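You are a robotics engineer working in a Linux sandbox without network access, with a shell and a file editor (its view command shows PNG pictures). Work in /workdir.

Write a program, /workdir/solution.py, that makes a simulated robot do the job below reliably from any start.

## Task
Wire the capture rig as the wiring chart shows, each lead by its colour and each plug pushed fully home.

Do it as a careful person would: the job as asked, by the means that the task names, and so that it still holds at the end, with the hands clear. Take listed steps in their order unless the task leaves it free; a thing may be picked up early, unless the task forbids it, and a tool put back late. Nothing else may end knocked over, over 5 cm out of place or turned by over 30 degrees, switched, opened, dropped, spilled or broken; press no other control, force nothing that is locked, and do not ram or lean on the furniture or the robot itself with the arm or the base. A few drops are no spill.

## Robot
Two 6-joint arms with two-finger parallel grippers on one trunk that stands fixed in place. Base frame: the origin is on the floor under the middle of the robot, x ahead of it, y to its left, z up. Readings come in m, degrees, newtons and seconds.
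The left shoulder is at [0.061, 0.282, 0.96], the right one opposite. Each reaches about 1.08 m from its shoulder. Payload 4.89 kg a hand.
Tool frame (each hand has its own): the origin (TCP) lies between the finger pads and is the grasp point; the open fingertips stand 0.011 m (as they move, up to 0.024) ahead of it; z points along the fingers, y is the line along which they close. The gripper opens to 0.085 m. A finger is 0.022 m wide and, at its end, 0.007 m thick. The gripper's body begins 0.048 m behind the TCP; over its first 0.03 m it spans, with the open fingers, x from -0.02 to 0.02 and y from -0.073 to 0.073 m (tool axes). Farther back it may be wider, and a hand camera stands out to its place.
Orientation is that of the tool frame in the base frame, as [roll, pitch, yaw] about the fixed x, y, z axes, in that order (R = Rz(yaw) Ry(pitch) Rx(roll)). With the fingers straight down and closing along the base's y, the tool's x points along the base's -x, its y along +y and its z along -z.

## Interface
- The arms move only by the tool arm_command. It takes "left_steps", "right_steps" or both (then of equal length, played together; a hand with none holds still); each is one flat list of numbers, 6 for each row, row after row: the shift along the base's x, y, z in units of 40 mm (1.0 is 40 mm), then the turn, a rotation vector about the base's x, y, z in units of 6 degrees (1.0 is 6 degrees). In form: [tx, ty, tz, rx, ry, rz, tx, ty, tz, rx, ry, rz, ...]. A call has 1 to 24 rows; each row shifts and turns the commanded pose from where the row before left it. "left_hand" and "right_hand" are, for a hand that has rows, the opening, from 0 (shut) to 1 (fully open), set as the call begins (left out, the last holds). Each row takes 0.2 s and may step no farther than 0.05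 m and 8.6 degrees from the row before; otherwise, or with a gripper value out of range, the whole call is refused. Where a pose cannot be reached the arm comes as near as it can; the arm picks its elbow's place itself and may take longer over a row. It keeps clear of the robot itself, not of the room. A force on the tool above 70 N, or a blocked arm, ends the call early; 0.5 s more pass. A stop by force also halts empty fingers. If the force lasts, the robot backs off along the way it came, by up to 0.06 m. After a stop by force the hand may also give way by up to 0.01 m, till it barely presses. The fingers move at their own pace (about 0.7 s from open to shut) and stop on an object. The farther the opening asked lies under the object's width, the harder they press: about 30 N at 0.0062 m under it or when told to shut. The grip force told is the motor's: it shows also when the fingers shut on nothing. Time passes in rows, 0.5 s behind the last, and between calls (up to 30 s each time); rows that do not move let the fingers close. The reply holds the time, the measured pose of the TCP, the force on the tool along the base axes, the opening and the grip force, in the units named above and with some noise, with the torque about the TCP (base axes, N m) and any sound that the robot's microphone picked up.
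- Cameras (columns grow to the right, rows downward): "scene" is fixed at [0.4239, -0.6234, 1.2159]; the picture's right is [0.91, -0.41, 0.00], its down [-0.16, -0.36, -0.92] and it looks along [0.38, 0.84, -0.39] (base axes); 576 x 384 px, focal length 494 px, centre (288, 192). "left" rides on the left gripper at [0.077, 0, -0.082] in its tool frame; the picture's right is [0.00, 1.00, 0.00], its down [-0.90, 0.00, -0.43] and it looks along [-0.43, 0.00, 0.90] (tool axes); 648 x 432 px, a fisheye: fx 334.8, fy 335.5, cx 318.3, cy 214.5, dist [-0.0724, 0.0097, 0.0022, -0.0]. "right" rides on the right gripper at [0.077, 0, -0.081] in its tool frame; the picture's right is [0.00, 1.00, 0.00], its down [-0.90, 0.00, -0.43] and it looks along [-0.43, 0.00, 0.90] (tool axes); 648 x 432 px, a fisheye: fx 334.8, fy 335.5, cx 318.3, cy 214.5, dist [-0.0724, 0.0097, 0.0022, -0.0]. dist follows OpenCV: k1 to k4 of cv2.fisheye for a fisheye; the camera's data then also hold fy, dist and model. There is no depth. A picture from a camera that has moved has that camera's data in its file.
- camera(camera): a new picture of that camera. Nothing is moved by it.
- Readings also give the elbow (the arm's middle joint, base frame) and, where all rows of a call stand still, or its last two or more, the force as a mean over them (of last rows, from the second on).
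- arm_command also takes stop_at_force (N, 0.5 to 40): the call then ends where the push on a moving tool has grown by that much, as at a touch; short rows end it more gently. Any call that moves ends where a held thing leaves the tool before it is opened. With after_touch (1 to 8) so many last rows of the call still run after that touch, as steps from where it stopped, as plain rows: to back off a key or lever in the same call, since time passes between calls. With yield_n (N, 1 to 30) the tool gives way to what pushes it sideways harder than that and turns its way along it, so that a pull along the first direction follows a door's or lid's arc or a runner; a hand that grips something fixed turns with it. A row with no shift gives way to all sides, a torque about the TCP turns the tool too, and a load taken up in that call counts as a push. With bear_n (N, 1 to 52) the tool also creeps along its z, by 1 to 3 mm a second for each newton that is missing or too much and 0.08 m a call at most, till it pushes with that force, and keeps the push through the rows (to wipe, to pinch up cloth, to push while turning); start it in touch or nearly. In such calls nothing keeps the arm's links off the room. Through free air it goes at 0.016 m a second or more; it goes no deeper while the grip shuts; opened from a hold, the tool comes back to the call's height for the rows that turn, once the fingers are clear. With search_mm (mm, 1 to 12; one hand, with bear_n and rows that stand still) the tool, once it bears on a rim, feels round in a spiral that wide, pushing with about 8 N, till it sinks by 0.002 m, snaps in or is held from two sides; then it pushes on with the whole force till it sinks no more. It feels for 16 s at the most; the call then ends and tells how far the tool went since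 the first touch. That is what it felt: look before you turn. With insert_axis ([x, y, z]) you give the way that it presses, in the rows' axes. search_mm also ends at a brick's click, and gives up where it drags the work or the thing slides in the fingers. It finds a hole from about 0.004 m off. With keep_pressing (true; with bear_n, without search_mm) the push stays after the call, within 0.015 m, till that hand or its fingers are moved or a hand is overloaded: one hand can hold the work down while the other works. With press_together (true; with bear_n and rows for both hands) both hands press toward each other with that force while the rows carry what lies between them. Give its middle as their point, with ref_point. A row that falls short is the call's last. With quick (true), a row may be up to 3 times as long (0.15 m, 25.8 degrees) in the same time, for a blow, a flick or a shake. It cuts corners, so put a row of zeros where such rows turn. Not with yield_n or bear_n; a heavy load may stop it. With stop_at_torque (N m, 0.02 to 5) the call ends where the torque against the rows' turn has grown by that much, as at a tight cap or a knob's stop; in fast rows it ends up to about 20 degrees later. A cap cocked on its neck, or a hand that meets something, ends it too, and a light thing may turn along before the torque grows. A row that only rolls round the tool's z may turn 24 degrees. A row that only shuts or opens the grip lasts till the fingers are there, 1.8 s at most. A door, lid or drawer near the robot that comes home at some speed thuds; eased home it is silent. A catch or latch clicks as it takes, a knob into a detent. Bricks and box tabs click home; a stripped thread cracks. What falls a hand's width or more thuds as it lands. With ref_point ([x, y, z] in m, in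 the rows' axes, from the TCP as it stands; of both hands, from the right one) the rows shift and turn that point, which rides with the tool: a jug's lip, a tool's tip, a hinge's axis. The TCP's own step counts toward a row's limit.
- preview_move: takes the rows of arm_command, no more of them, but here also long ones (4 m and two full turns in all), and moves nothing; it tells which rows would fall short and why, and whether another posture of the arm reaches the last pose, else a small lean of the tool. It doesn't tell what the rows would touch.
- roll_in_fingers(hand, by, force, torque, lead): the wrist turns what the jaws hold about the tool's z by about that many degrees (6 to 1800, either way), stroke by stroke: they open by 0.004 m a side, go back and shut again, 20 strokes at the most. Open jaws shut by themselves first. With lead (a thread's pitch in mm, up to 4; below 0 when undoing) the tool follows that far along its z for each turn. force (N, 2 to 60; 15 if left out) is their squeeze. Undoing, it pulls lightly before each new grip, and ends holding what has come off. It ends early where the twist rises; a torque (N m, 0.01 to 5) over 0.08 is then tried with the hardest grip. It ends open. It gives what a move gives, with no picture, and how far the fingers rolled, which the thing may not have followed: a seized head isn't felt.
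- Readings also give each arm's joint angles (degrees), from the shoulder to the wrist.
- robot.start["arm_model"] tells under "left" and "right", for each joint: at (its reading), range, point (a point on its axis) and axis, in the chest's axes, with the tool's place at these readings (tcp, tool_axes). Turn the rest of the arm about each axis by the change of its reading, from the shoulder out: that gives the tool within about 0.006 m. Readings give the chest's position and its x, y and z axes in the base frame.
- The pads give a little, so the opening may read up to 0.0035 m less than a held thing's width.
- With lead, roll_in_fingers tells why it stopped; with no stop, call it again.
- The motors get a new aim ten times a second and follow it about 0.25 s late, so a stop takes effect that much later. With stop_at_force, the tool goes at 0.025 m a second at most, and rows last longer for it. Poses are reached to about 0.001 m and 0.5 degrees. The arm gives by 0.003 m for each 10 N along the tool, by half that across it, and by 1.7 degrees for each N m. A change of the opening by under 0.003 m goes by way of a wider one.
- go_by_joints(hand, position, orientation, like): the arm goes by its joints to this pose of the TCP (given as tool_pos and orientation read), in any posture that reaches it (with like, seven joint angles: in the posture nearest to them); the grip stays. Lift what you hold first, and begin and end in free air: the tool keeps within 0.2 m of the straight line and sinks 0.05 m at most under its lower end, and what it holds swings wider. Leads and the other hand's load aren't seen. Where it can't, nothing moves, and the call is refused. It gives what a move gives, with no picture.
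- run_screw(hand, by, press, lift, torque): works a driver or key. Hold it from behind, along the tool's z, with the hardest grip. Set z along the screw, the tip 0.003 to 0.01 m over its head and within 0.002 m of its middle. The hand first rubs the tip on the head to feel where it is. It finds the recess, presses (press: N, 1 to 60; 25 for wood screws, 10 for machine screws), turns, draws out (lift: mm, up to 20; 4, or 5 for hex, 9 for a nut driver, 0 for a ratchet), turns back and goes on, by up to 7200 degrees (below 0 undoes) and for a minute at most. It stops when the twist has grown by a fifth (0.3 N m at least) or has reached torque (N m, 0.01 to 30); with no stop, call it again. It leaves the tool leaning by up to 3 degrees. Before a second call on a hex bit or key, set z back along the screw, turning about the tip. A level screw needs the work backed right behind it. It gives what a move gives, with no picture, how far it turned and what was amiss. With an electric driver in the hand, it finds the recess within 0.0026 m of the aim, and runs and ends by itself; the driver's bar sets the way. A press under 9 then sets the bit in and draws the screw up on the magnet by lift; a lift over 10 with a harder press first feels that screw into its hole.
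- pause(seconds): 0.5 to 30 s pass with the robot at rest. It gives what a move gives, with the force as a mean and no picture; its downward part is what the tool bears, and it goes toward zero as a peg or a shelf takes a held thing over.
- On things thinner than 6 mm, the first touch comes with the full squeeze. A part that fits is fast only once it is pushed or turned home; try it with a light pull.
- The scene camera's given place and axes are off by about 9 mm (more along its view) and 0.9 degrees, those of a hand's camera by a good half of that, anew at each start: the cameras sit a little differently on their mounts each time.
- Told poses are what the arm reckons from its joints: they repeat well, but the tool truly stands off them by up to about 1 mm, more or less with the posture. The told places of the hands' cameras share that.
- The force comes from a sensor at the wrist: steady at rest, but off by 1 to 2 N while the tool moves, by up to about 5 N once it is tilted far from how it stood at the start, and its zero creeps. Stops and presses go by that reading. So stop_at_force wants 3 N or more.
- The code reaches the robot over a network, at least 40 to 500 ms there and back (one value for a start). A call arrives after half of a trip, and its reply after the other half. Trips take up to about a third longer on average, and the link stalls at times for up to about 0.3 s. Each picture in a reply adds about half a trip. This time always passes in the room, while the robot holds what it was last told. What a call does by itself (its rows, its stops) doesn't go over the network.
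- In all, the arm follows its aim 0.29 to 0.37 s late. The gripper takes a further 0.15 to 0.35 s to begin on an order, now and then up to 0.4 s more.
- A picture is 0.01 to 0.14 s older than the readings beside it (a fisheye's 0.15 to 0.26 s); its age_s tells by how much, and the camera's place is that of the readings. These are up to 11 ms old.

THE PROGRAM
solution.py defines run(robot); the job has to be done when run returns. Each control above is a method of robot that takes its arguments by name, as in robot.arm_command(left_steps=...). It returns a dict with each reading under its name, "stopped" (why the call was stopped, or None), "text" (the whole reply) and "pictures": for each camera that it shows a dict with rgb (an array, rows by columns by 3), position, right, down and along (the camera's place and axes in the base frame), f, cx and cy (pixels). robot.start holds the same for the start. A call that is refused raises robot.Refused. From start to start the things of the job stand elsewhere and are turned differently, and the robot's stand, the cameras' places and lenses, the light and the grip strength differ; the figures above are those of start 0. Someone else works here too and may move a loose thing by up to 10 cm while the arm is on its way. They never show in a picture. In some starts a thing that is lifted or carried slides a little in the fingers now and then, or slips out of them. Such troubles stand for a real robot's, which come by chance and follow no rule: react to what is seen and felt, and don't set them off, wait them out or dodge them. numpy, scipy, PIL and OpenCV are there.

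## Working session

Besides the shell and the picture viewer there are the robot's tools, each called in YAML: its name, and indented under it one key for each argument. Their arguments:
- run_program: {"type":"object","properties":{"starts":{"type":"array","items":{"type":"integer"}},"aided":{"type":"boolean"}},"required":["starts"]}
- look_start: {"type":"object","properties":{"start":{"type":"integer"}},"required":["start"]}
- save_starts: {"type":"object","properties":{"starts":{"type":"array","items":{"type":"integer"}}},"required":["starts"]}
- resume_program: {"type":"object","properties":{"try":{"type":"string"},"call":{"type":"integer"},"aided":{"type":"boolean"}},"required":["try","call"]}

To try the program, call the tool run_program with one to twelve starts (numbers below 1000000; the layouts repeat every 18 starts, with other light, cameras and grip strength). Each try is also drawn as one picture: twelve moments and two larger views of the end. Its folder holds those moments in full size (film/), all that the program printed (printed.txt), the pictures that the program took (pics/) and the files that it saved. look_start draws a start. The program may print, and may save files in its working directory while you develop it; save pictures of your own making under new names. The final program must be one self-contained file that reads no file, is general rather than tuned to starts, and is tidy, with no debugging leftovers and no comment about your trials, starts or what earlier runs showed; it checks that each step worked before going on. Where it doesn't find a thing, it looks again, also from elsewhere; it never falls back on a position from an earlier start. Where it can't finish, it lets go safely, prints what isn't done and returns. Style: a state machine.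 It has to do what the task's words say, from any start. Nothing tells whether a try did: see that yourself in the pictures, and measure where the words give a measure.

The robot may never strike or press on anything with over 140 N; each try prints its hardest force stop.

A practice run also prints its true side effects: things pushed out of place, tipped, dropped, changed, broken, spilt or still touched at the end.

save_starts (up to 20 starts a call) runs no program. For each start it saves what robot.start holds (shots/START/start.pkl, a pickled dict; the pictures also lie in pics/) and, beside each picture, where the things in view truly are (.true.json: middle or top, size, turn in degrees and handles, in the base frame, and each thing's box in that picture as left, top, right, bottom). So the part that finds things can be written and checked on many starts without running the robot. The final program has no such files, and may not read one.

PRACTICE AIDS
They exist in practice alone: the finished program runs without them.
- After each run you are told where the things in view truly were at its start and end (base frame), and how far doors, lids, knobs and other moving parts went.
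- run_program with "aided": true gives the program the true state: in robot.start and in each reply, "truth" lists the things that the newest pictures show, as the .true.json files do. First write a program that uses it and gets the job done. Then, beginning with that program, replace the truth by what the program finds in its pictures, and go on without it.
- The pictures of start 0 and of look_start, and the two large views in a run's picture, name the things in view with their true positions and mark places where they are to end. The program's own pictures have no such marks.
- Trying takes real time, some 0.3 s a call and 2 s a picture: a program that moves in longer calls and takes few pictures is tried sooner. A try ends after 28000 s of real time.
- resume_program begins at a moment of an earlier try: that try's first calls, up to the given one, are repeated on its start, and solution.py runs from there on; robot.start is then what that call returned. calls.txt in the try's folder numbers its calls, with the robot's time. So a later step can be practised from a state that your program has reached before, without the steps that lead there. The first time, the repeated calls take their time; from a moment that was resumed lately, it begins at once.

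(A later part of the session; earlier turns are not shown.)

View /workdir/chart_again.png

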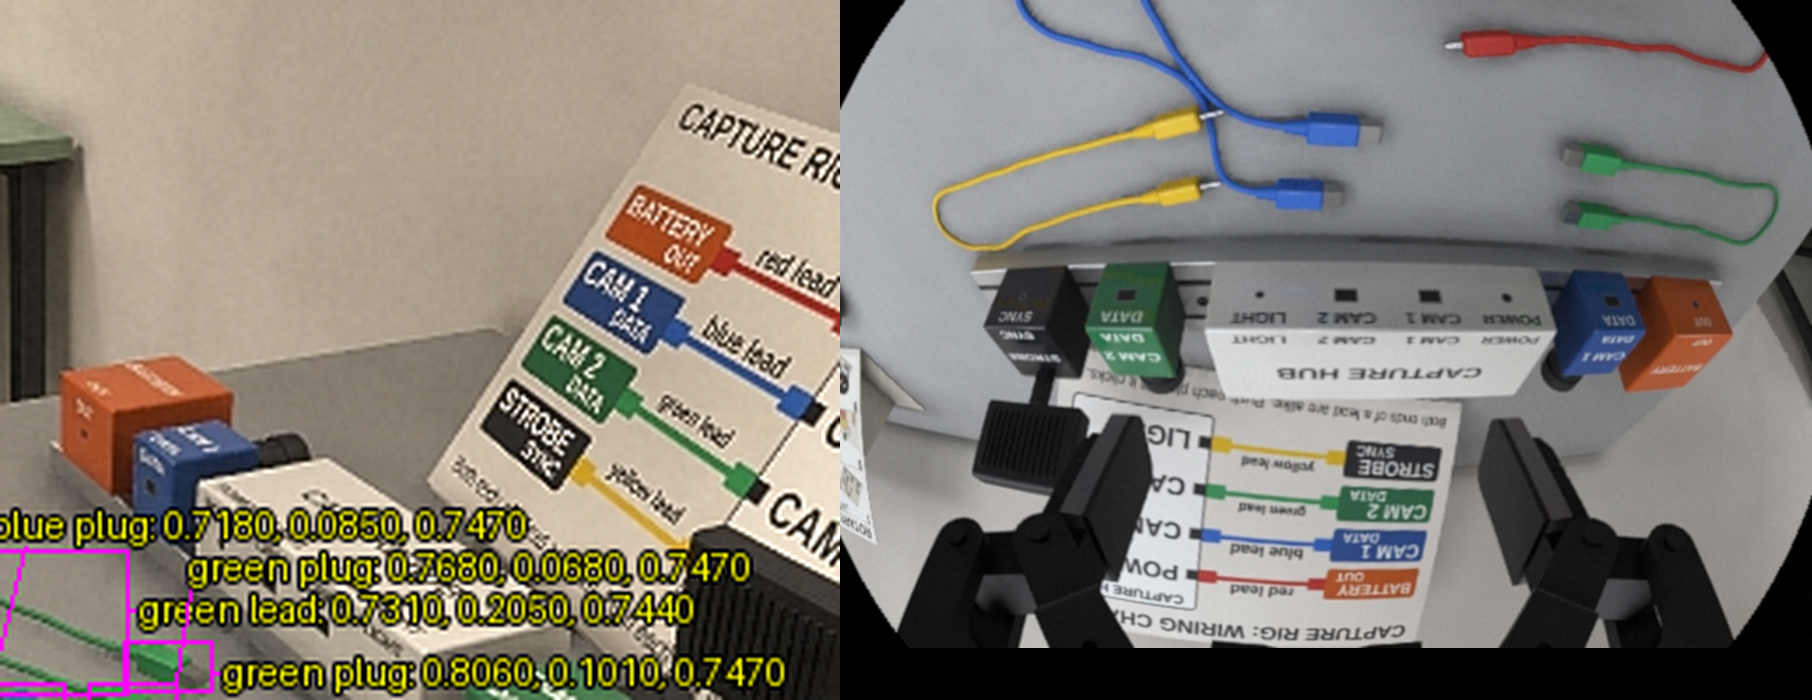

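run_program:
  starts: [700014,700015,700016,700017,700018,700019,810004,810008,810010,810013,810015,810017]
  aided: false

```text
start 700014: the program ran to its end; ended at 809 s after 303 calls; force stops 0; side effects: none; picture: runs/021_start700014/film.png
truly, at the start (base frame, m): red lead middle [0.58, 0.193, 0.741]; red plug middle [0.64, 0.066, 0.746], turned -145.0 degrees; red plug middle [0.671, 0.107, 0.746], turned -145.0 degrees; blue lead middle [0.584, -0.151, 0.742]; blue plug middle [0.617, -0.012, 0.747], turned -23.0 degrees; blue plug middle [0.655, -0.046, 0.747], turned -23.0 degrees; green lead middle [0.776, 0.231, 0.743]; green plug middle [0.725, 0.105, 0.747], turned 156.0 degrees; green plug middle [0.775, 0.101, 0.747], turned 156.0 degrees; yellow lead middle [0.724, -0.233, 0.743]; yellow plug middle [0.732, -0.091, 0.746], turned -13.0 degrees; yellow plug middle [0.776, -0.117, 0.746], turned -13.0 degrees; roller post middle [0.683, -0.645, 0.764], turned -90.0 degrees; roller post middle [0.689, -0.7, 0.764], turned -90.0 degrees
truly, at the end (base frame, m): red lead middle [0.675, 0.137, 0.766]; red plug middle [0.798, 0.043, 0.79], turned -90.0 degrees; red plug middle [0.798, 0.225, 0.79], turned -90.0 degrees; blue lead middle [0.672, 0.057, 0.765]; blue plug middle [0.799, 0.13, 0.79], turned -90.0 degrees; blue plug middle [0.8, -0.009, 0.79], turned -90.0 degrees; green lead middle [0.673, -0.141, 0.765]; green plug middle [0.8, -0.2, 0.79], turned -90.0 degrees; green plug middle [0.8, -0.061, 0.79], turned -90.0 degrees; yellow lead middle [0.674, -0.202, 0.767]; yellow plug middle [0.8, -0.113, 0.79], turned -90.0 degrees; yellow plug middle [0.8, -0.285, 0.79], turned -90.0 degrees; roller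 post middle [0.683, -0.645, 0.764], turned -90.0 degrees; roller post middle [0.689, -0.7, 0.764], turned -90.0 degrees; roller post middle [0.683, -0.755, 0.764], turned -90.0 degrees
All eight plugs are home.

start 700015: the program ran to its end; ended at 924 s after 374 calls; force stops 0; side effects: none; picture: runs/021_start700015/film.png
truly, at the start (base frame, m): red lead middle [0.745, 0.132, 0.76]; red plug middle [0.646, 0.034, 0.746], turned -152.0 degrees; red plug middle [0.704, 0.019, 0.746], turned -118.0 degrees; blue lead middle [0.705, -0.339, 0.743]; blue plug middle [0.681, -0.199, 0.747], turned 0.0 degrees; blue plug middle [0.729, -0.215, 0.747], turned 0.0 degrees; green lead middle [0.735, 0.105, 0.744]; green plug middle [0.763, -0.04, 0.747], turned -158.0 degrees; green plug middle [0.835, 0.019, 0.747], turned -146.0 degrees; yellow lead middle [0.765, -0.274, 0.743]; yellow plug middle [0.755, -0.13, 0.746], turned -15.0 degrees; yellow plug middle [0.798, -0.157, 0.746], turned -15.0 degrees
truly, at the end (base frame, m): red lead middle [0.726, 0.076, 0.772]; red plug middle [0.848, 0.175, 0.79], turned 90.0 degrees; red plug middle [0.848, -0.007, 0.79], turned 90.0 degrees; blue lead middle [0.722, 0.006, 0.765]; blue plug middle [0.85, 0.08, 0.79], turned -90.0 degrees; blue plug middle [0.85, -0.059, 0.79], turned -90.0 degrees; green lead middle [0.722, -0.18, 0.765]; green plug middle [0.849, -0.25, 0.79], turned -90.0 degrees; green plug middle [0.849, -0.111, 0.79], turned -90.0 degrees; yellow lead middle [0.725, -0.262, 0.766]; yellow plug middle [0.85, -0.163, 0.79], turned -90.0 degrees; yellow plug middle [0.849, -0.335, 0.789], turned -90.0 degrees; roller post middle [0.733, -0.695, 0.764], turned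 -90.0 degrees; roller post middle [0.739, -0.75, 0.764], turned -90.0 degrees
red lead: it lay awkwardly and was drawn aside
All eight plugs are home.

start 700016: the program ran to its end; ended at 689 s after 306 calls; force stops 0; side effects: none; picture: runs/021_start700016/film.png
truly, at the start (base frame, m): red lead middle [0.644, 0.273, 0.743]; red plug middle [0.604, 0.139, 0.746], turned 173.0 degrees; red plug middle [0.654, 0.149, 0.746], turned 173.0 degrees; blue lead middle [0.597, -0.21, 0.743]; blue plug middle [0.601, -0.068, 0.747], turned -11.0 degrees; blue plug middle [0.645, -0.092, 0.747], turned -11.0 degrees; green lead middle [0.675, 0.163, 0.744]; green plug middle [0.665, 0.019, 0.747], turned -155.0 degrees; green plug middle [0.701, 0.054, 0.747], turned -155.0 degrees; yellow lead middle [0.776, -0.182, 0.743]; yellow plug middle [0.716, -0.06, 0.746], turned 29.0 degrees; yellow plug middle [0.766, -0.051, 0.746], turned 29.0 degrees; roller post middle [0.683, -0.595, 0.764], turned -90.0 degrees
truly, at the end (base frame, m): red lead middle [0.675, 0.187, 0.766]; red plug middle [0.798, 0.093, 0.79], turned -90.0 degrees; red plug middle [0.798, 0.275, 0.79], turned -90.0 degrees; blue lead middle [0.672, 0.108, 0.764]; blue plug middle [0.799, 0.18, 0.79], turned -90.0 degrees; blue plug middle [0.799, 0.041, 0.79], turned -90.0 degrees; green lead middle [0.679, -0.052, 0.765]; green plug middle [0.8, -0.149, 0.79], turned -90.0 degrees; green plug middle [0.799, -0.011, 0.79], turned -90.0 degrees; yellow lead middle [0.675, -0.139, 0.766]; yellow plug middle [0.8, -0.063, 0.79], turned -90.0 degrees; yellow plug middle [0.8, -0.235, 0.79], turned -90.0 degrees; roller post middle [0.683, -0.595, 0.764], turned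 -90.0 degrees; roller post middle [0.689, -0.65, 0.764], turned -90.0 degrees; roller post middle [0.683, -0.705, 0.764], turned -90.0 degrees; stage platter middle [0.823, -0.68, 0.759], turned -80.0 degrees
All eight plugs are home.

start 700017: the program ran to its end; ended at 799 s after 302 calls; force stops 0; side effects: none; picture: runs/021_start700017/film.png
truly, at the start (base frame, m): red lead middle [0.66, 0.169, 0.744]; red plug middle [0.667, 0.026, 0.746], turned -169.0 degrees; red plug middle [0.711, 0.059, 0.746], turned -166.0 degrees; blue lead middle [0.711, -0.207, 0.744]; blue plug middle [0.681, -0.069, 0.747], turned 4.0 degrees; blue plug middle [0.73, -0.081, 0.747], turned 1.0 degrees; green lead middle [0.723, 0.196, 0.744]; green plug middle [0.774, 0.063, 0.747], turned -150.0 degrees; green plug middle [0.807, 0.101, 0.747], turned -150.0 degrees; yellow lead middle [0.741, -0.236, 0.744]; yellow plug middle [0.782, -0.11, 0.747], turned -32.0 degrees; yellow plug middle [0.815, -0.124, 0.746], turned -23.0 degrees
truly, at the end (base frame, m): red lead middle [0.725, 0.136, 0.766]; red plug middle [0.848, 0.043, 0.79], turned -90.0 degrees; red plug middle [0.848, 0.225, 0.79], turned -89.0 degrees; blue lead middle [0.722, 0.057, 0.765]; blue plug middle [0.85, 0.13, 0.79], turned -90.0 degrees; blue plug middle [0.849, -0.009, 0.79], turned -90.0 degrees; green lead middle [0.722, -0.126, 0.765]; green plug middle [0.85, -0.2, 0.79], turned -90.0 degrees; green plug middle [0.849, -0.061, 0.79], turned -90.0 degrees; yellow lead middle [0.724, -0.202, 0.766]; yellow plug middle [0.85, -0.113, 0.79], turned -90.0 degrees; yellow plug middle [0.85, -0.285, 0.79], turned -90.0 degrees; roller post middle [0.733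, -0.645, 0.764], turned -90.0 degrees; roller post middle [0.739, -0.7, 0.764], turned -90.0 degrees; roller post middle [0.733, -0.755, 0.764], turned -90.0 degrees
All eight plugs are home.

start 700018: the program ran to its end; ended at 730 s after 300 calls; force stops 0; side effects: none; picture: runs/021_start700018/film.png
truly, at the start (base frame, m): red lead middle [0.706, 0.26, 0.743]; red plug middle [0.684, 0.121, 0.746], turned -179.0 degrees; red plug middle [0.732, 0.138, 0.746], turned -179.0 degrees; blue lead middle [0.636, -0.182, 0.742]; blue plug middle [0.656, -0.041, 0.747], turned -17.0 degrees; blue plug middle [0.697, -0.071, 0.747], turned -17.0 degrees; green lead middle [0.81, 0.253, 0.743]; green plug middle [0.769, 0.12, 0.747], turned 167.0 degrees; green plug middle [0.819, 0.124, 0.747], turned 167.0 degrees; yellow lead middle [0.792, -0.123, 0.743]; yellow plug middle [0.755, 0.014, 0.746], turned 6.0 degrees; yellow plug middle [0.804, 0.004, 0.746], turned 6.0 degrees
truly, at the end (base frame, m): red lead middle [0.725, 0.237, 0.766]; red plug middle [0.848, 0.143, 0.79], turned -90.0 degrees; red plug middle [0.848, 0.325, 0.79], turned -90.0 degrees; blue lead middle [0.722, 0.158, 0.764]; blue plug middle [0.849, 0.23, 0.79], turned -90.0 degrees; blue plug middle [0.849, 0.091, 0.79], turned -90.0 degrees; green lead middle [0.722, -0.034, 0.765]; green plug middle [0.85, -0.099, 0.79], turned -90.0 degrees; green plug middle [0.85, 0.04, 0.79], turned -90.0 degrees; yellow lead middle [0.724, -0.102, 0.766]; yellow plug middle [0.85, -0.013, 0.79], turned -90.0 degrees; yellow plug middle [0.85, -0.185, 0.79], turned -90.0 degrees; roller post middle [0.733, -0.545, 0.764], turned -90.0 degrees; roller post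 middle [0.739, -0.6, 0.764], turned -90.0 degrees; roller post middle [0.733, -0.655, 0.764], turned -90.0 degrees
All eight plugs are home.

start 700019: the program ran to its end; ended at 652 s after 303 calls; force stops 0; side effects: none; picture: runs/021_start700019/film.png
truly, at the start (base frame, m): red lead middle [0.614, 0.22, 0.743]; red plug middle [0.635, 0.081, 0.746], turned -162.0 degrees; red plug middle [0.675, 0.111, 0.746], turned -162.0 degrees; blue lead middle [0.697, -0.183, 0.744]; blue plug middle [0.612, -0.065, 0.747], turned 30.0 degrees; blue plug middle [0.661, -0.067, 0.747], turned 28.0 degrees; green lead middle [0.762, 0.177, 0.743]; green plug middle [0.721, 0.044, 0.747], turned 167.0 degrees; green plug middle [0.772, 0.049, 0.747], turned 167.0 degrees; yellow lead middle [0.769, -0.206, 0.743]; yellow plug middle [0.723, -0.072, 0.746], turned 11.0 degrees; yellow plug middle [0.773, -0.079, 0.746], turned 9.0 degrees
truly, at the end (base frame, m): red lead middle [0.675, 0.188, 0.766]; red plug middle [0.798, 0.093, 0.79], turned -90.0 degrees; red plug middle [0.798, 0.275, 0.79], turned -90.0 degrees; blue lead middle [0.672, 0.107, 0.765]; blue plug middle [0.8, 0.18, 0.79], turned -90.0 degrees; blue plug middle [0.8, 0.041, 0.79], turned -90.0 degrees; green lead middle [0.672, -0.084, 0.765]; green plug middle [0.8, -0.15, 0.79], turned -90.0 degrees; green plug middle [0.8, -0.011, 0.79], turned -90.0 degrees; yellow lead middle [0.674, -0.152, 0.766]; yellow plug middle [0.8, -0.063, 0.79], turned -90.0 degrees; yellow plug middle [0.8, -0.235, 0.79], turned -90.0 degrees; roller post middle [0.683, -0.595, 0.764], turned -90.0 degrees; roller post middle [0.689, -0.65, 0.764], turned -90.0 degrees;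 roller post middle [0.683, -0.705, 0.764], turned -90.0 degrees; stage platter middle [0.823, -0.68, 0.759], turned -80.0 degrees
All eight plugs are home.

start 810004: the program ran to its end; ended at 852 s after 324 calls; force stops 0; side effects: none; picture: runs/021_start810004/film.png
truly, at the start (base frame, m): red lead middle [0.543, 0.243, 0.712]; red plug middle [0.597, 0.121, 0.746], turned 25.0 degrees; red plug middle [0.627, 0.168, 0.746], turned -47.0 degrees; blue lead middle [0.614, -0.202, 0.744]; blue plug middle [0.612, -0.058, 0.747], turned -6.0 degrees; blue plug middle [0.654, -0.086, 0.747], turned -6.0 degrees; green lead middle [0.663, 0.223, 0.743]; green plug middle [0.702, 0.09, 0.747], turned -155.0 degrees; green plug middle [0.741, 0.12, 0.747], turned -152.0 degrees; yellow lead middle [0.696, -0.143, 0.744]; yellow plug middle [0.729, -0.006, 0.746], turned -21.0 degrees; yellow plug middle [0.768, -0.036, 0.746], turned -23.0 degrees
truly, at the end (base frame, m): red lead middle [0.676, 0.195, 0.767]; red plug middle [0.798, 0.093, 0.79], turned -90.0 degrees; red plug middle [0.798, 0.275, 0.79], turned -90.0 degrees; blue lead middle [0.672, 0.107, 0.764]; blue plug middle [0.8, 0.18, 0.79], turned -90.0 degrees; blue plug middle [0.8, 0.041, 0.79], turned -90.0 degrees; green lead middle [0.672, -0.077, 0.764]; green plug middle [0.8, -0.15, 0.79], turned -90.0 degrees; green plug middle [0.8, -0.011, 0.79], turned -90.0 degrees; yellow lead middle [0.675, -0.152, 0.766]; yellow plug middle [0.8, -0.063, 0.79], turned -90.0 degrees; yellow plug middle [0.8, -0.235, 0.79], turned -90.0 degrees; roller post middle [0.683, -0.595, 0.764], turned -90.0 degrees; roller post middle [0.689, -0.65, 0.764], turned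 -90.0 degrees; roller post middle [0.683, -0.705, 0.764], turned -90.0 degrees; stage platter middle [0.823, -0.68, 0.759], turned -80.0 degrees
yellow lead: it lay awkwardly and was drawn aside
All eight plugs are home.

start 810008: the program ran to its end; ended at 720 s after 322 calls; force stops 0; side effects: none; picture: runs/021_start810008/film.png
truly, at the start (base frame, m): red lead middle [0.576, 0.205, 0.741]; red plug middle [0.604, 0.067, 0.746], turned -159.0 degrees; red plug middle [0.643, 0.099, 0.746], turned -159.0 degrees; blue lead middle [0.688, -0.303, 0.743]; blue plug middle [0.609, -0.185, 0.747], turned 25.0 degrees; blue plug middle [0.659, -0.18, 0.747], turned 22.0 degrees; green lead middle [0.736, 0.227, 0.743]; green plug middle [0.726, 0.085, 0.747], turned -175.0 degrees; green plug middle [0.772, 0.105, 0.747], turned -175.0 degrees; yellow lead middle [0.753, -0.309, 0.744]; yellow plug middle [0.733, -0.159, 0.746], turned 2.0 degrees; yellow plug middle [0.771, -0.197, 0.746], turned 11.0 degrees
truly, at the end (base frame, m): red lead middle [0.675, 0.137, 0.765]; red plug middle [0.798, 0.043, 0.79], turned -90.0 degrees; red plug middle [0.798, 0.225, 0.79], turned -90.0 degrees; blue lead middle [0.672, 0.057, 0.764]; blue plug middle [0.799, 0.13, 0.79], turned -90.0 degrees; blue plug middle [0.799, -0.009, 0.79], turned -90.0 degrees; green lead middle [0.672, -0.126, 0.764]; green plug middle [0.799, -0.2, 0.79], turned -90.0 degrees; green plug middle [0.8, -0.061, 0.79], turned -90.0 degrees; yellow lead middle [0.674, -0.201, 0.766]; yellow plug middle [0.8, -0.113, 0.79], turned -90.0 degrees; yellow plug middle [0.8, -0.285, 0.79], turned -90.0 degrees; roller post middle [0.683, -0.645, 0.764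], turned -90.0 degrees; roller post middle [0.689, -0.7, 0.764], turned -90.0 degrees; roller post middle [0.683, -0.755, 0.764], turned -90.0 degrees
All eight plugs are home.

start 810010: the program ran to its end; ended at 730 s after 299 calls; force stops 0; side effects: none; picture: runs/021_start810010/film.png
truly, at the start (base frame, m): red lead middle [0.726, 0.328, 0.743]; red plug middle [0.687, 0.193, 0.746], turned 173.0 degrees; red plug middle [0.736, 0.204, 0.746], turned 173.0 degrees; blue lead middle [0.748, -0.21, 0.746]; blue plug middle [0.673, -0.088, 0.747], turned 21.0 degrees; blue plug middle [0.725, -0.086, 0.748], turned 20.0 degrees; green lead middle [0.795, 0.213, 0.743]; green plug middle [0.783, 0.071, 0.747], turned -175.0 degrees; green plug middle [0.83, 0.091, 0.747], turned -175.0 degrees; yellow lead middle [0.766, -0.148, 0.744]; yellow plug middle [0.784, -0.01, 0.746], turned -16.0 degrees; yellow plug middle [0.827, -0.033, 0.746], turned -17.0 degrees
truly, at the end (base frame, m): red lead middle [0.725, 0.237, 0.766]; red plug middle [0.848, 0.143, 0.79], turned -90.0 degrees; red plug middle [0.848, 0.325, 0.79], turned -90.0 degrees; blue lead middle [0.722, 0.157, 0.764]; blue plug middle [0.85, 0.23, 0.79], turned -90.0 degrees; blue plug middle [0.85, 0.091, 0.79], turned -90.0 degrees; green lead middle [0.722, -0.026, 0.764]; green plug middle [0.85, -0.1, 0.79], turned -90.0 degrees; green plug middle [0.85, 0.039, 0.79], turned -90.0 degrees; yellow lead middle [0.724, -0.102, 0.766]; yellow plug middle [0.85, -0.013, 0.79], turned -90.0 degrees; yellow plug middle [0.85, -0.185, 0.79], turned -90.0 degrees; roller post middle [0.733, -0.545, 0.764], turned -90.0 degrees; roller post middle [0.739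, -0.6, 0.764], turned -90.0 degrees; roller post middle [0.733, -0.655, 0.764], turned -90.0 degrees
All eight plugs are home.

start 810013: the program ran to its end; ended at 868 s after 374 calls; force stops 0; side effects: none; picture: runs/021_start810013/film.png
truly, at the start (base frame, m): red lead middle [0.745, 0.132, 0.76]; red plug middle [0.646, 0.035, 0.746], turned -151.0 degrees; red plug middle [0.704, 0.02, 0.746], turned -118.0 degrees; blue lead middle [0.705, -0.339, 0.743]; blue plug middle [0.681, -0.199, 0.747], turned 0.0 degrees; blue plug middle [0.729, -0.214, 0.747], turned 0.0 degrees; green lead middle [0.735, 0.105, 0.744]; green plug middle [0.763, -0.039, 0.747], turned -158.0 degrees; green plug middle [0.835, 0.019, 0.747], turned -146.0 degrees; yellow lead middle [0.765, -0.274, 0.743]; yellow plug middle [0.755, -0.129, 0.746], turned -15.0 degrees; yellow plug middle [0.798, -0.157, 0.746], turned -15.0 degrees; roller post middle [0.733, -0.695, 0.764], turned -90.0 degrees
truly, at the end (base frame, m): red lead middle [0.726, 0.075, 0.772]; red plug middle [0.848, 0.175, 0.79], turned 90.0 degrees; red plug middle [0.848, -0.007, 0.79], turned 90.0 degrees; blue lead middle [0.722, 0.006, 0.765]; blue plug middle [0.849, 0.08, 0.79], turned -90.0 degrees; blue plug middle [0.85, -0.059, 0.79], turned -90.0 degrees; green lead middle [0.722, -0.177, 0.765]; green plug middle [0.85, -0.249, 0.79], turned -90.0 degrees; green plug middle [0.85, -0.11, 0.79], turned -90.0 degrees; yellow lead middle [0.726, -0.262, 0.767]; yellow plug middle [0.85, -0.163, 0.79], turned -90.0 degrees; yellow plug middle [0.85, -0.334, 0.79], turned -90.0 degrees; roller post middle [0.733, -0.695, 0.764], turned -90.0 degrees; roller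 post middle [0.739, -0.75, 0.764], turned -90.0 degrees
red lead: it lay awkwardly and was drawn aside
All eight plugs are home.

start 810015: the program ran to its end; ended at 676 s after 299 calls; force stops 0; side effects: none; picture: runs/021_start810015/film.png
truly, at the start (base frame, m): red lead middle [0.66, 0.17, 0.744]; red plug middle [0.667, 0.026, 0.746], turned -169.0 degrees; red plug middle [0.711, 0.059, 0.746], turned -166.0 degrees; blue lead middle [0.711, -0.207, 0.744]; blue plug middle [0.681, -0.068, 0.747], turned 4.0 degrees; blue plug middle [0.73, -0.081, 0.747], turned 1.0 degrees; green lead middle [0.723, 0.197, 0.744]; green plug middle [0.774, 0.064, 0.747], turned -150.0 degrees; green plug middle [0.807, 0.102, 0.747], turned -150.0 degrees; yellow lead middle [0.741, -0.236, 0.744]; yellow plug middle [0.782, -0.11, 0.747], turned -32.0 degrees; yellow plug middle [0.815, -0.123, 0.746], turned -23.0 degrees
truly, at the end (base frame, m): red lead middle [0.725, 0.137, 0.764]; red plug middle [0.847, 0.043, 0.789], turned -90.0 degrees; red plug middle [0.848, 0.225, 0.789], turned -90.0 degrees; blue lead middle [0.722, 0.057, 0.764]; blue plug middle [0.849, 0.13, 0.79], turned -90.0 degrees; blue plug middle [0.849, -0.009, 0.79], turned -90.0 degrees; green lead middle [0.722, -0.126, 0.765]; green plug middle [0.85, -0.199, 0.79], turned -90.0 degrees; green plug middle [0.85, -0.06, 0.79], turned -90.0 degrees; yellow lead middle [0.724, -0.201, 0.766]; yellow plug middle [0.85, -0.113, 0.79], turned -90.0 degrees; yellow plug middle [0.85, -0.285, 0.79], turned -90.0 degrees; roller post middle [0.733, -0.645, 0.764], turned -90.0 degrees; roller post middle [0.739, -0.7, 0.764], turned -90.0 degrees; roller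 post middle [0.733, -0.755, 0.764], turned -90.0 degrees
All eight plugs are home.

start 810017: the program ran to its end; ended at 740 s after 301 calls; force stops 0; side effects: none; picture: runs/021_start810017/film.png
truly, at the start (base frame, m): red lead middle [0.614, 0.22, 0.743]; red plug middle [0.635, 0.081, 0.746], turned -162.0 degrees; red plug middle [0.675, 0.111, 0.746], turned -162.0 degrees; blue lead middle [0.697, -0.183, 0.744]; blue plug middle [0.612, -0.065, 0.747], turned 30.0 degrees; blue plug middle [0.661, -0.067, 0.747], turned 28.0 degrees; green lead middle [0.762, 0.177, 0.743]; green plug middle [0.721, 0.044, 0.747], turned 167.0 degrees; green plug middle [0.772, 0.049, 0.747], turned 167.0 degrees; yellow lead middle [0.769, -0.206, 0.743]; yellow plug middle [0.723, -0.072, 0.746], turned 11.0 degrees; yellow plug middle [0.773, -0.079, 0.746], turned 9.0 degrees
truly, at the end (base frame, m): red lead middle [0.675, 0.187, 0.766]; red plug middle [0.798, 0.093, 0.79], turned -90.0 degrees; red plug middle [0.798, 0.275, 0.79], turned -90.0 degrees; blue lead middle [0.672, 0.107, 0.764]; blue plug middle [0.8, 0.18, 0.79], turned -90.0 degrees; blue plug middle [0.8, 0.041, 0.79], turned -90.0 degrees; green lead middle [0.672, -0.084, 0.765]; green plug middle [0.8, -0.15, 0.79], turned -90.0 degrees; green plug middle [0.799, -0.011, 0.79], turned -90.0 degrees; yellow lead middle [0.674, -0.152, 0.766]; yellow plug middle [0.8, -0.063, 0.79], turned -90.0 degrees; yellow plug middle [0.8, -0.235, 0.79], turned -90.0 degrees; roller post middle [0.683, -0.595, 0.764], turned -90.0 degrees; roller post middle [0.689, -0.65, 0.764], turned -90.0 degrees; roller post middle [0.683, -0.705, 0.764], turned -90.0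 degrees; stage platter middle [0.823, -0.68, 0.759], turned -80.0 degrees
All eight plugs are home.
```

```bash
cd /workdir && for s in 700015 810013 810015; do d=runs/021_start$s; echo $d; tail -32 $d/calls.txt | cut -c1-170 | grep -i "camera" | tr '\n' ';'; echo; grep -ci snap $d/calls.txt; done; head -5 runs/021_start810015/calls.txt | cut -c1-250; ls runs/021_start810015/pics/*.png | tail -14; cat $(ls runs/021_start810015/pics/*.json | tail -1) | head -c 900
```

```text
runs/021_start700015
344 865.0 s camera;356 894.0 s camera;358 896.1 s camera;360 898.6 s camera;362 901.3 s camera;364 903.6 s camera;367 912.5 s camera;369 914.9 s camera;371 917.5 s camera;373 920.2 s camera;
0
runs/021_start810013
344 812.4 s camera;356 840.3 s camera;358 842.2 s camera;360 844.4 s camera;362 846.8 s camera;364 849.0 s camera;367 857.5 s camera;369 859.6 s camera;371 862.1 s camera;373 864.6 s camera;
0
runs/021_start810015
269 615.9 s camera;271 620.9 s camera;281 648.2 s camera;283 650.1 s camera;285 652.3 s camera;287 654.7 s camera;289 657.0 s camera;292 665.6 s camera;294 667.8 s camera;296 670.2 s camera;298 672.7 s camera;
0
1 1.6 s arm_command
2 4.4 s arm_command
3 4.5 s camera
4 7.2 s arm_command
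5 7.3 s camera
runs/021_start810015/pics/307_left.png
runs/021_start810015/pics/310_left.png
runs/021_start810015/pics/312_left.png
runs/021_start810015/pics/314_left.png
runs/021_start810015/pics/316_left.png
runs/021_start810015/pics/327_left.png
runs/021_start810015/pics/329_left.png
runs/021_start810015/pics/331_left.png
runs/021_start810015/pics/333_left.png
runs/021_start810015/pics/335_left.png
runs/021_start810015/pics/338_right.png
runs/021_start810015/pics/340_right.png
runs/021_start810015/pics/342_right.png
runs/021_start810015/pics/344_right.png
{"position": [0.7277, -0.2849, 0.9671], "right": [0.0003, 1.0, -0.0018], "down": [0.8533, 0.0007, 0.5214], "along": [0.5214, -0.0017, -0.8533], "f": 334.8, "cx": 318.3, "cy": 214.5, "fy": 335.5, "dist": [-0.0724, 0.0097, 0.0022, -0.0], "model": "fisheye", "age_s": 0.201}
```

```bash
cd /workdir && python3 - <<'E'
from PIL import Image, ImageDraw
import glob
rows=[]
for s in (700015,810013,810015):
    fs=sorted(glob.glob(f'runs/021_start{s}/pics/*.png'))[-9:]
    rows.append((s,fs))
W,H=100,120; Z=2
m=Image.new('RGB',(9*W*Z,3*H*Z))
for r,(s,fs) in enumerate(rows):
    for c,f in enumerate(fs):
        im=Image.open(f).crop((318-W//2,214-H//2+10,318+W//2,214+H//2+10)).resize((W*Z,H*Z),Image.LANCZOS)
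        ImageDraw.Draw(im).text((2,2),f'{s} {f.split("/")[-1][:-4]}',fill=(255,0,255))
        m.paste(im,(c*W*Z,r*H*Z))
m.save('final_checks.png')
E
```

```text
(no output)
```

View /workdir/final_checks.png

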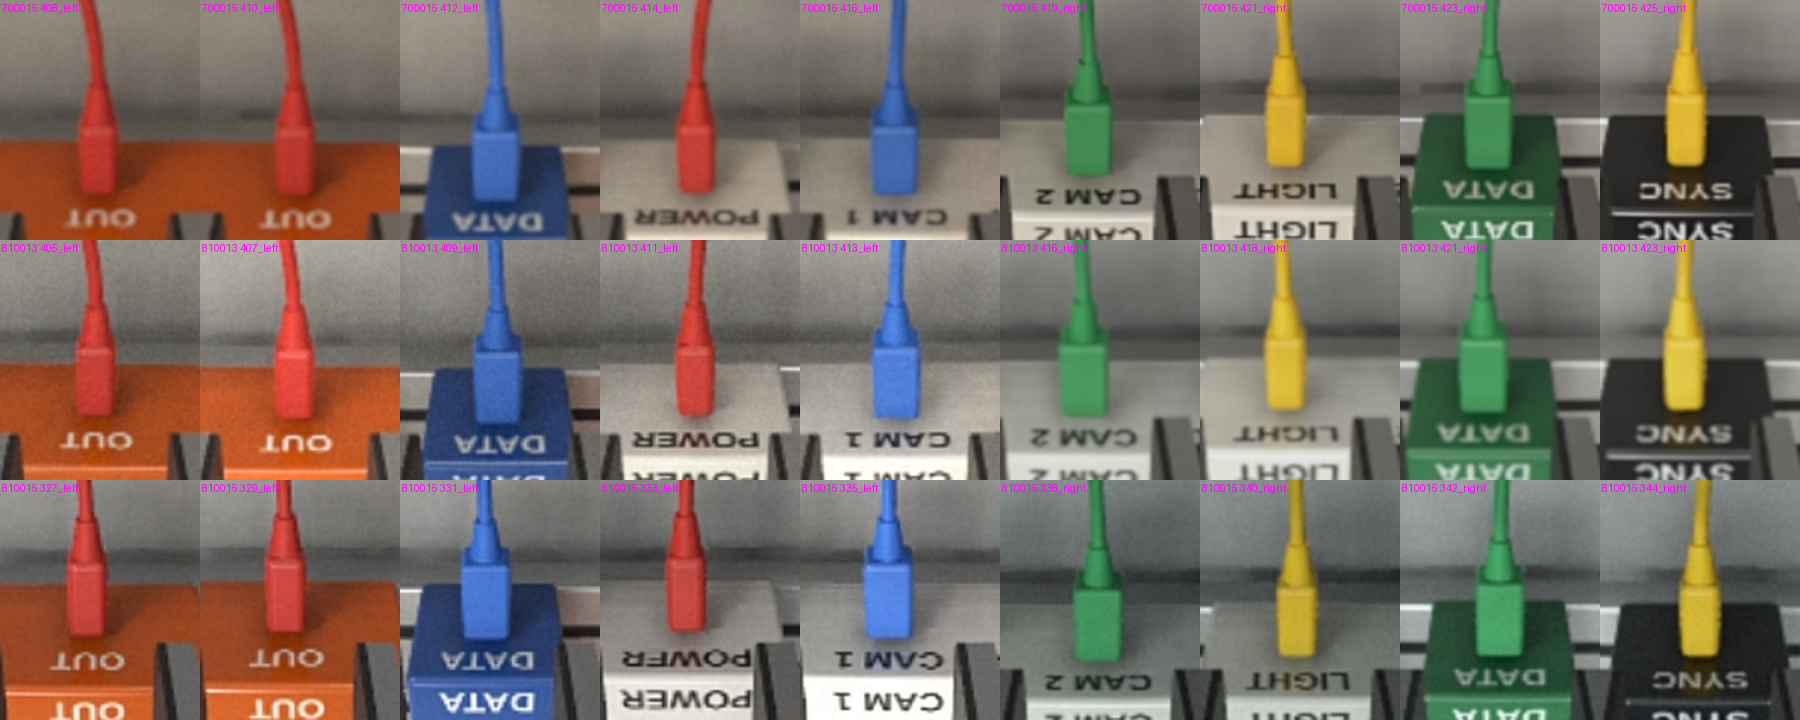

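```bash
cd /workdir && md5sum solution.py runs/020_start700002/solution.py runs/021_start810017/solution.py && grep -cE "open\(|pickle|truth|_LOG|stress" solution.py; tail -9 solution.py; grep -L "All eight plugs are home" runs/02[01]_*/printed.txt; grep -H "lead:" runs/02[01]_*/printed.txt
```

```text
c99ced171e138305f6ab3abded8d08ff  solution.py
c99ced171e138305f6ab3abded8d08ff  runs/020_start700002/solution.py
c99ced171e138305f6ab3abded8d08ff  runs/021_start810017/solution.py
0


def run(robot):
    job, state = Job(robot), State.SURVEY
    while state is not State.DONE:
        try:
            state = getattr(job, state.name.lower())()
        except (robot.Refused, cv2.error, ValueError, IndexError, TypeError) as error:
            state = job.after_error(state, error)
runs/020_start700011/printed.txt:green lead: no plug lies ready to be taken; laying it anew
runs/020_start700011/printed.txt:green lead: it lay awkwardly and was drawn aside
runs/020_start700011/printed.txt:green lead: its plug would not go into CAM 2 DATA
runs/021_start700015/printed.txt:red lead: it lay awkwardly and was drawn aside
runs/021_start810004/printed.txt:yellow lead: it lay awkwardly and was drawn aside
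runs/021_start810013/printed.txt:red lead: it lay awkwardly and was drawn aside
```

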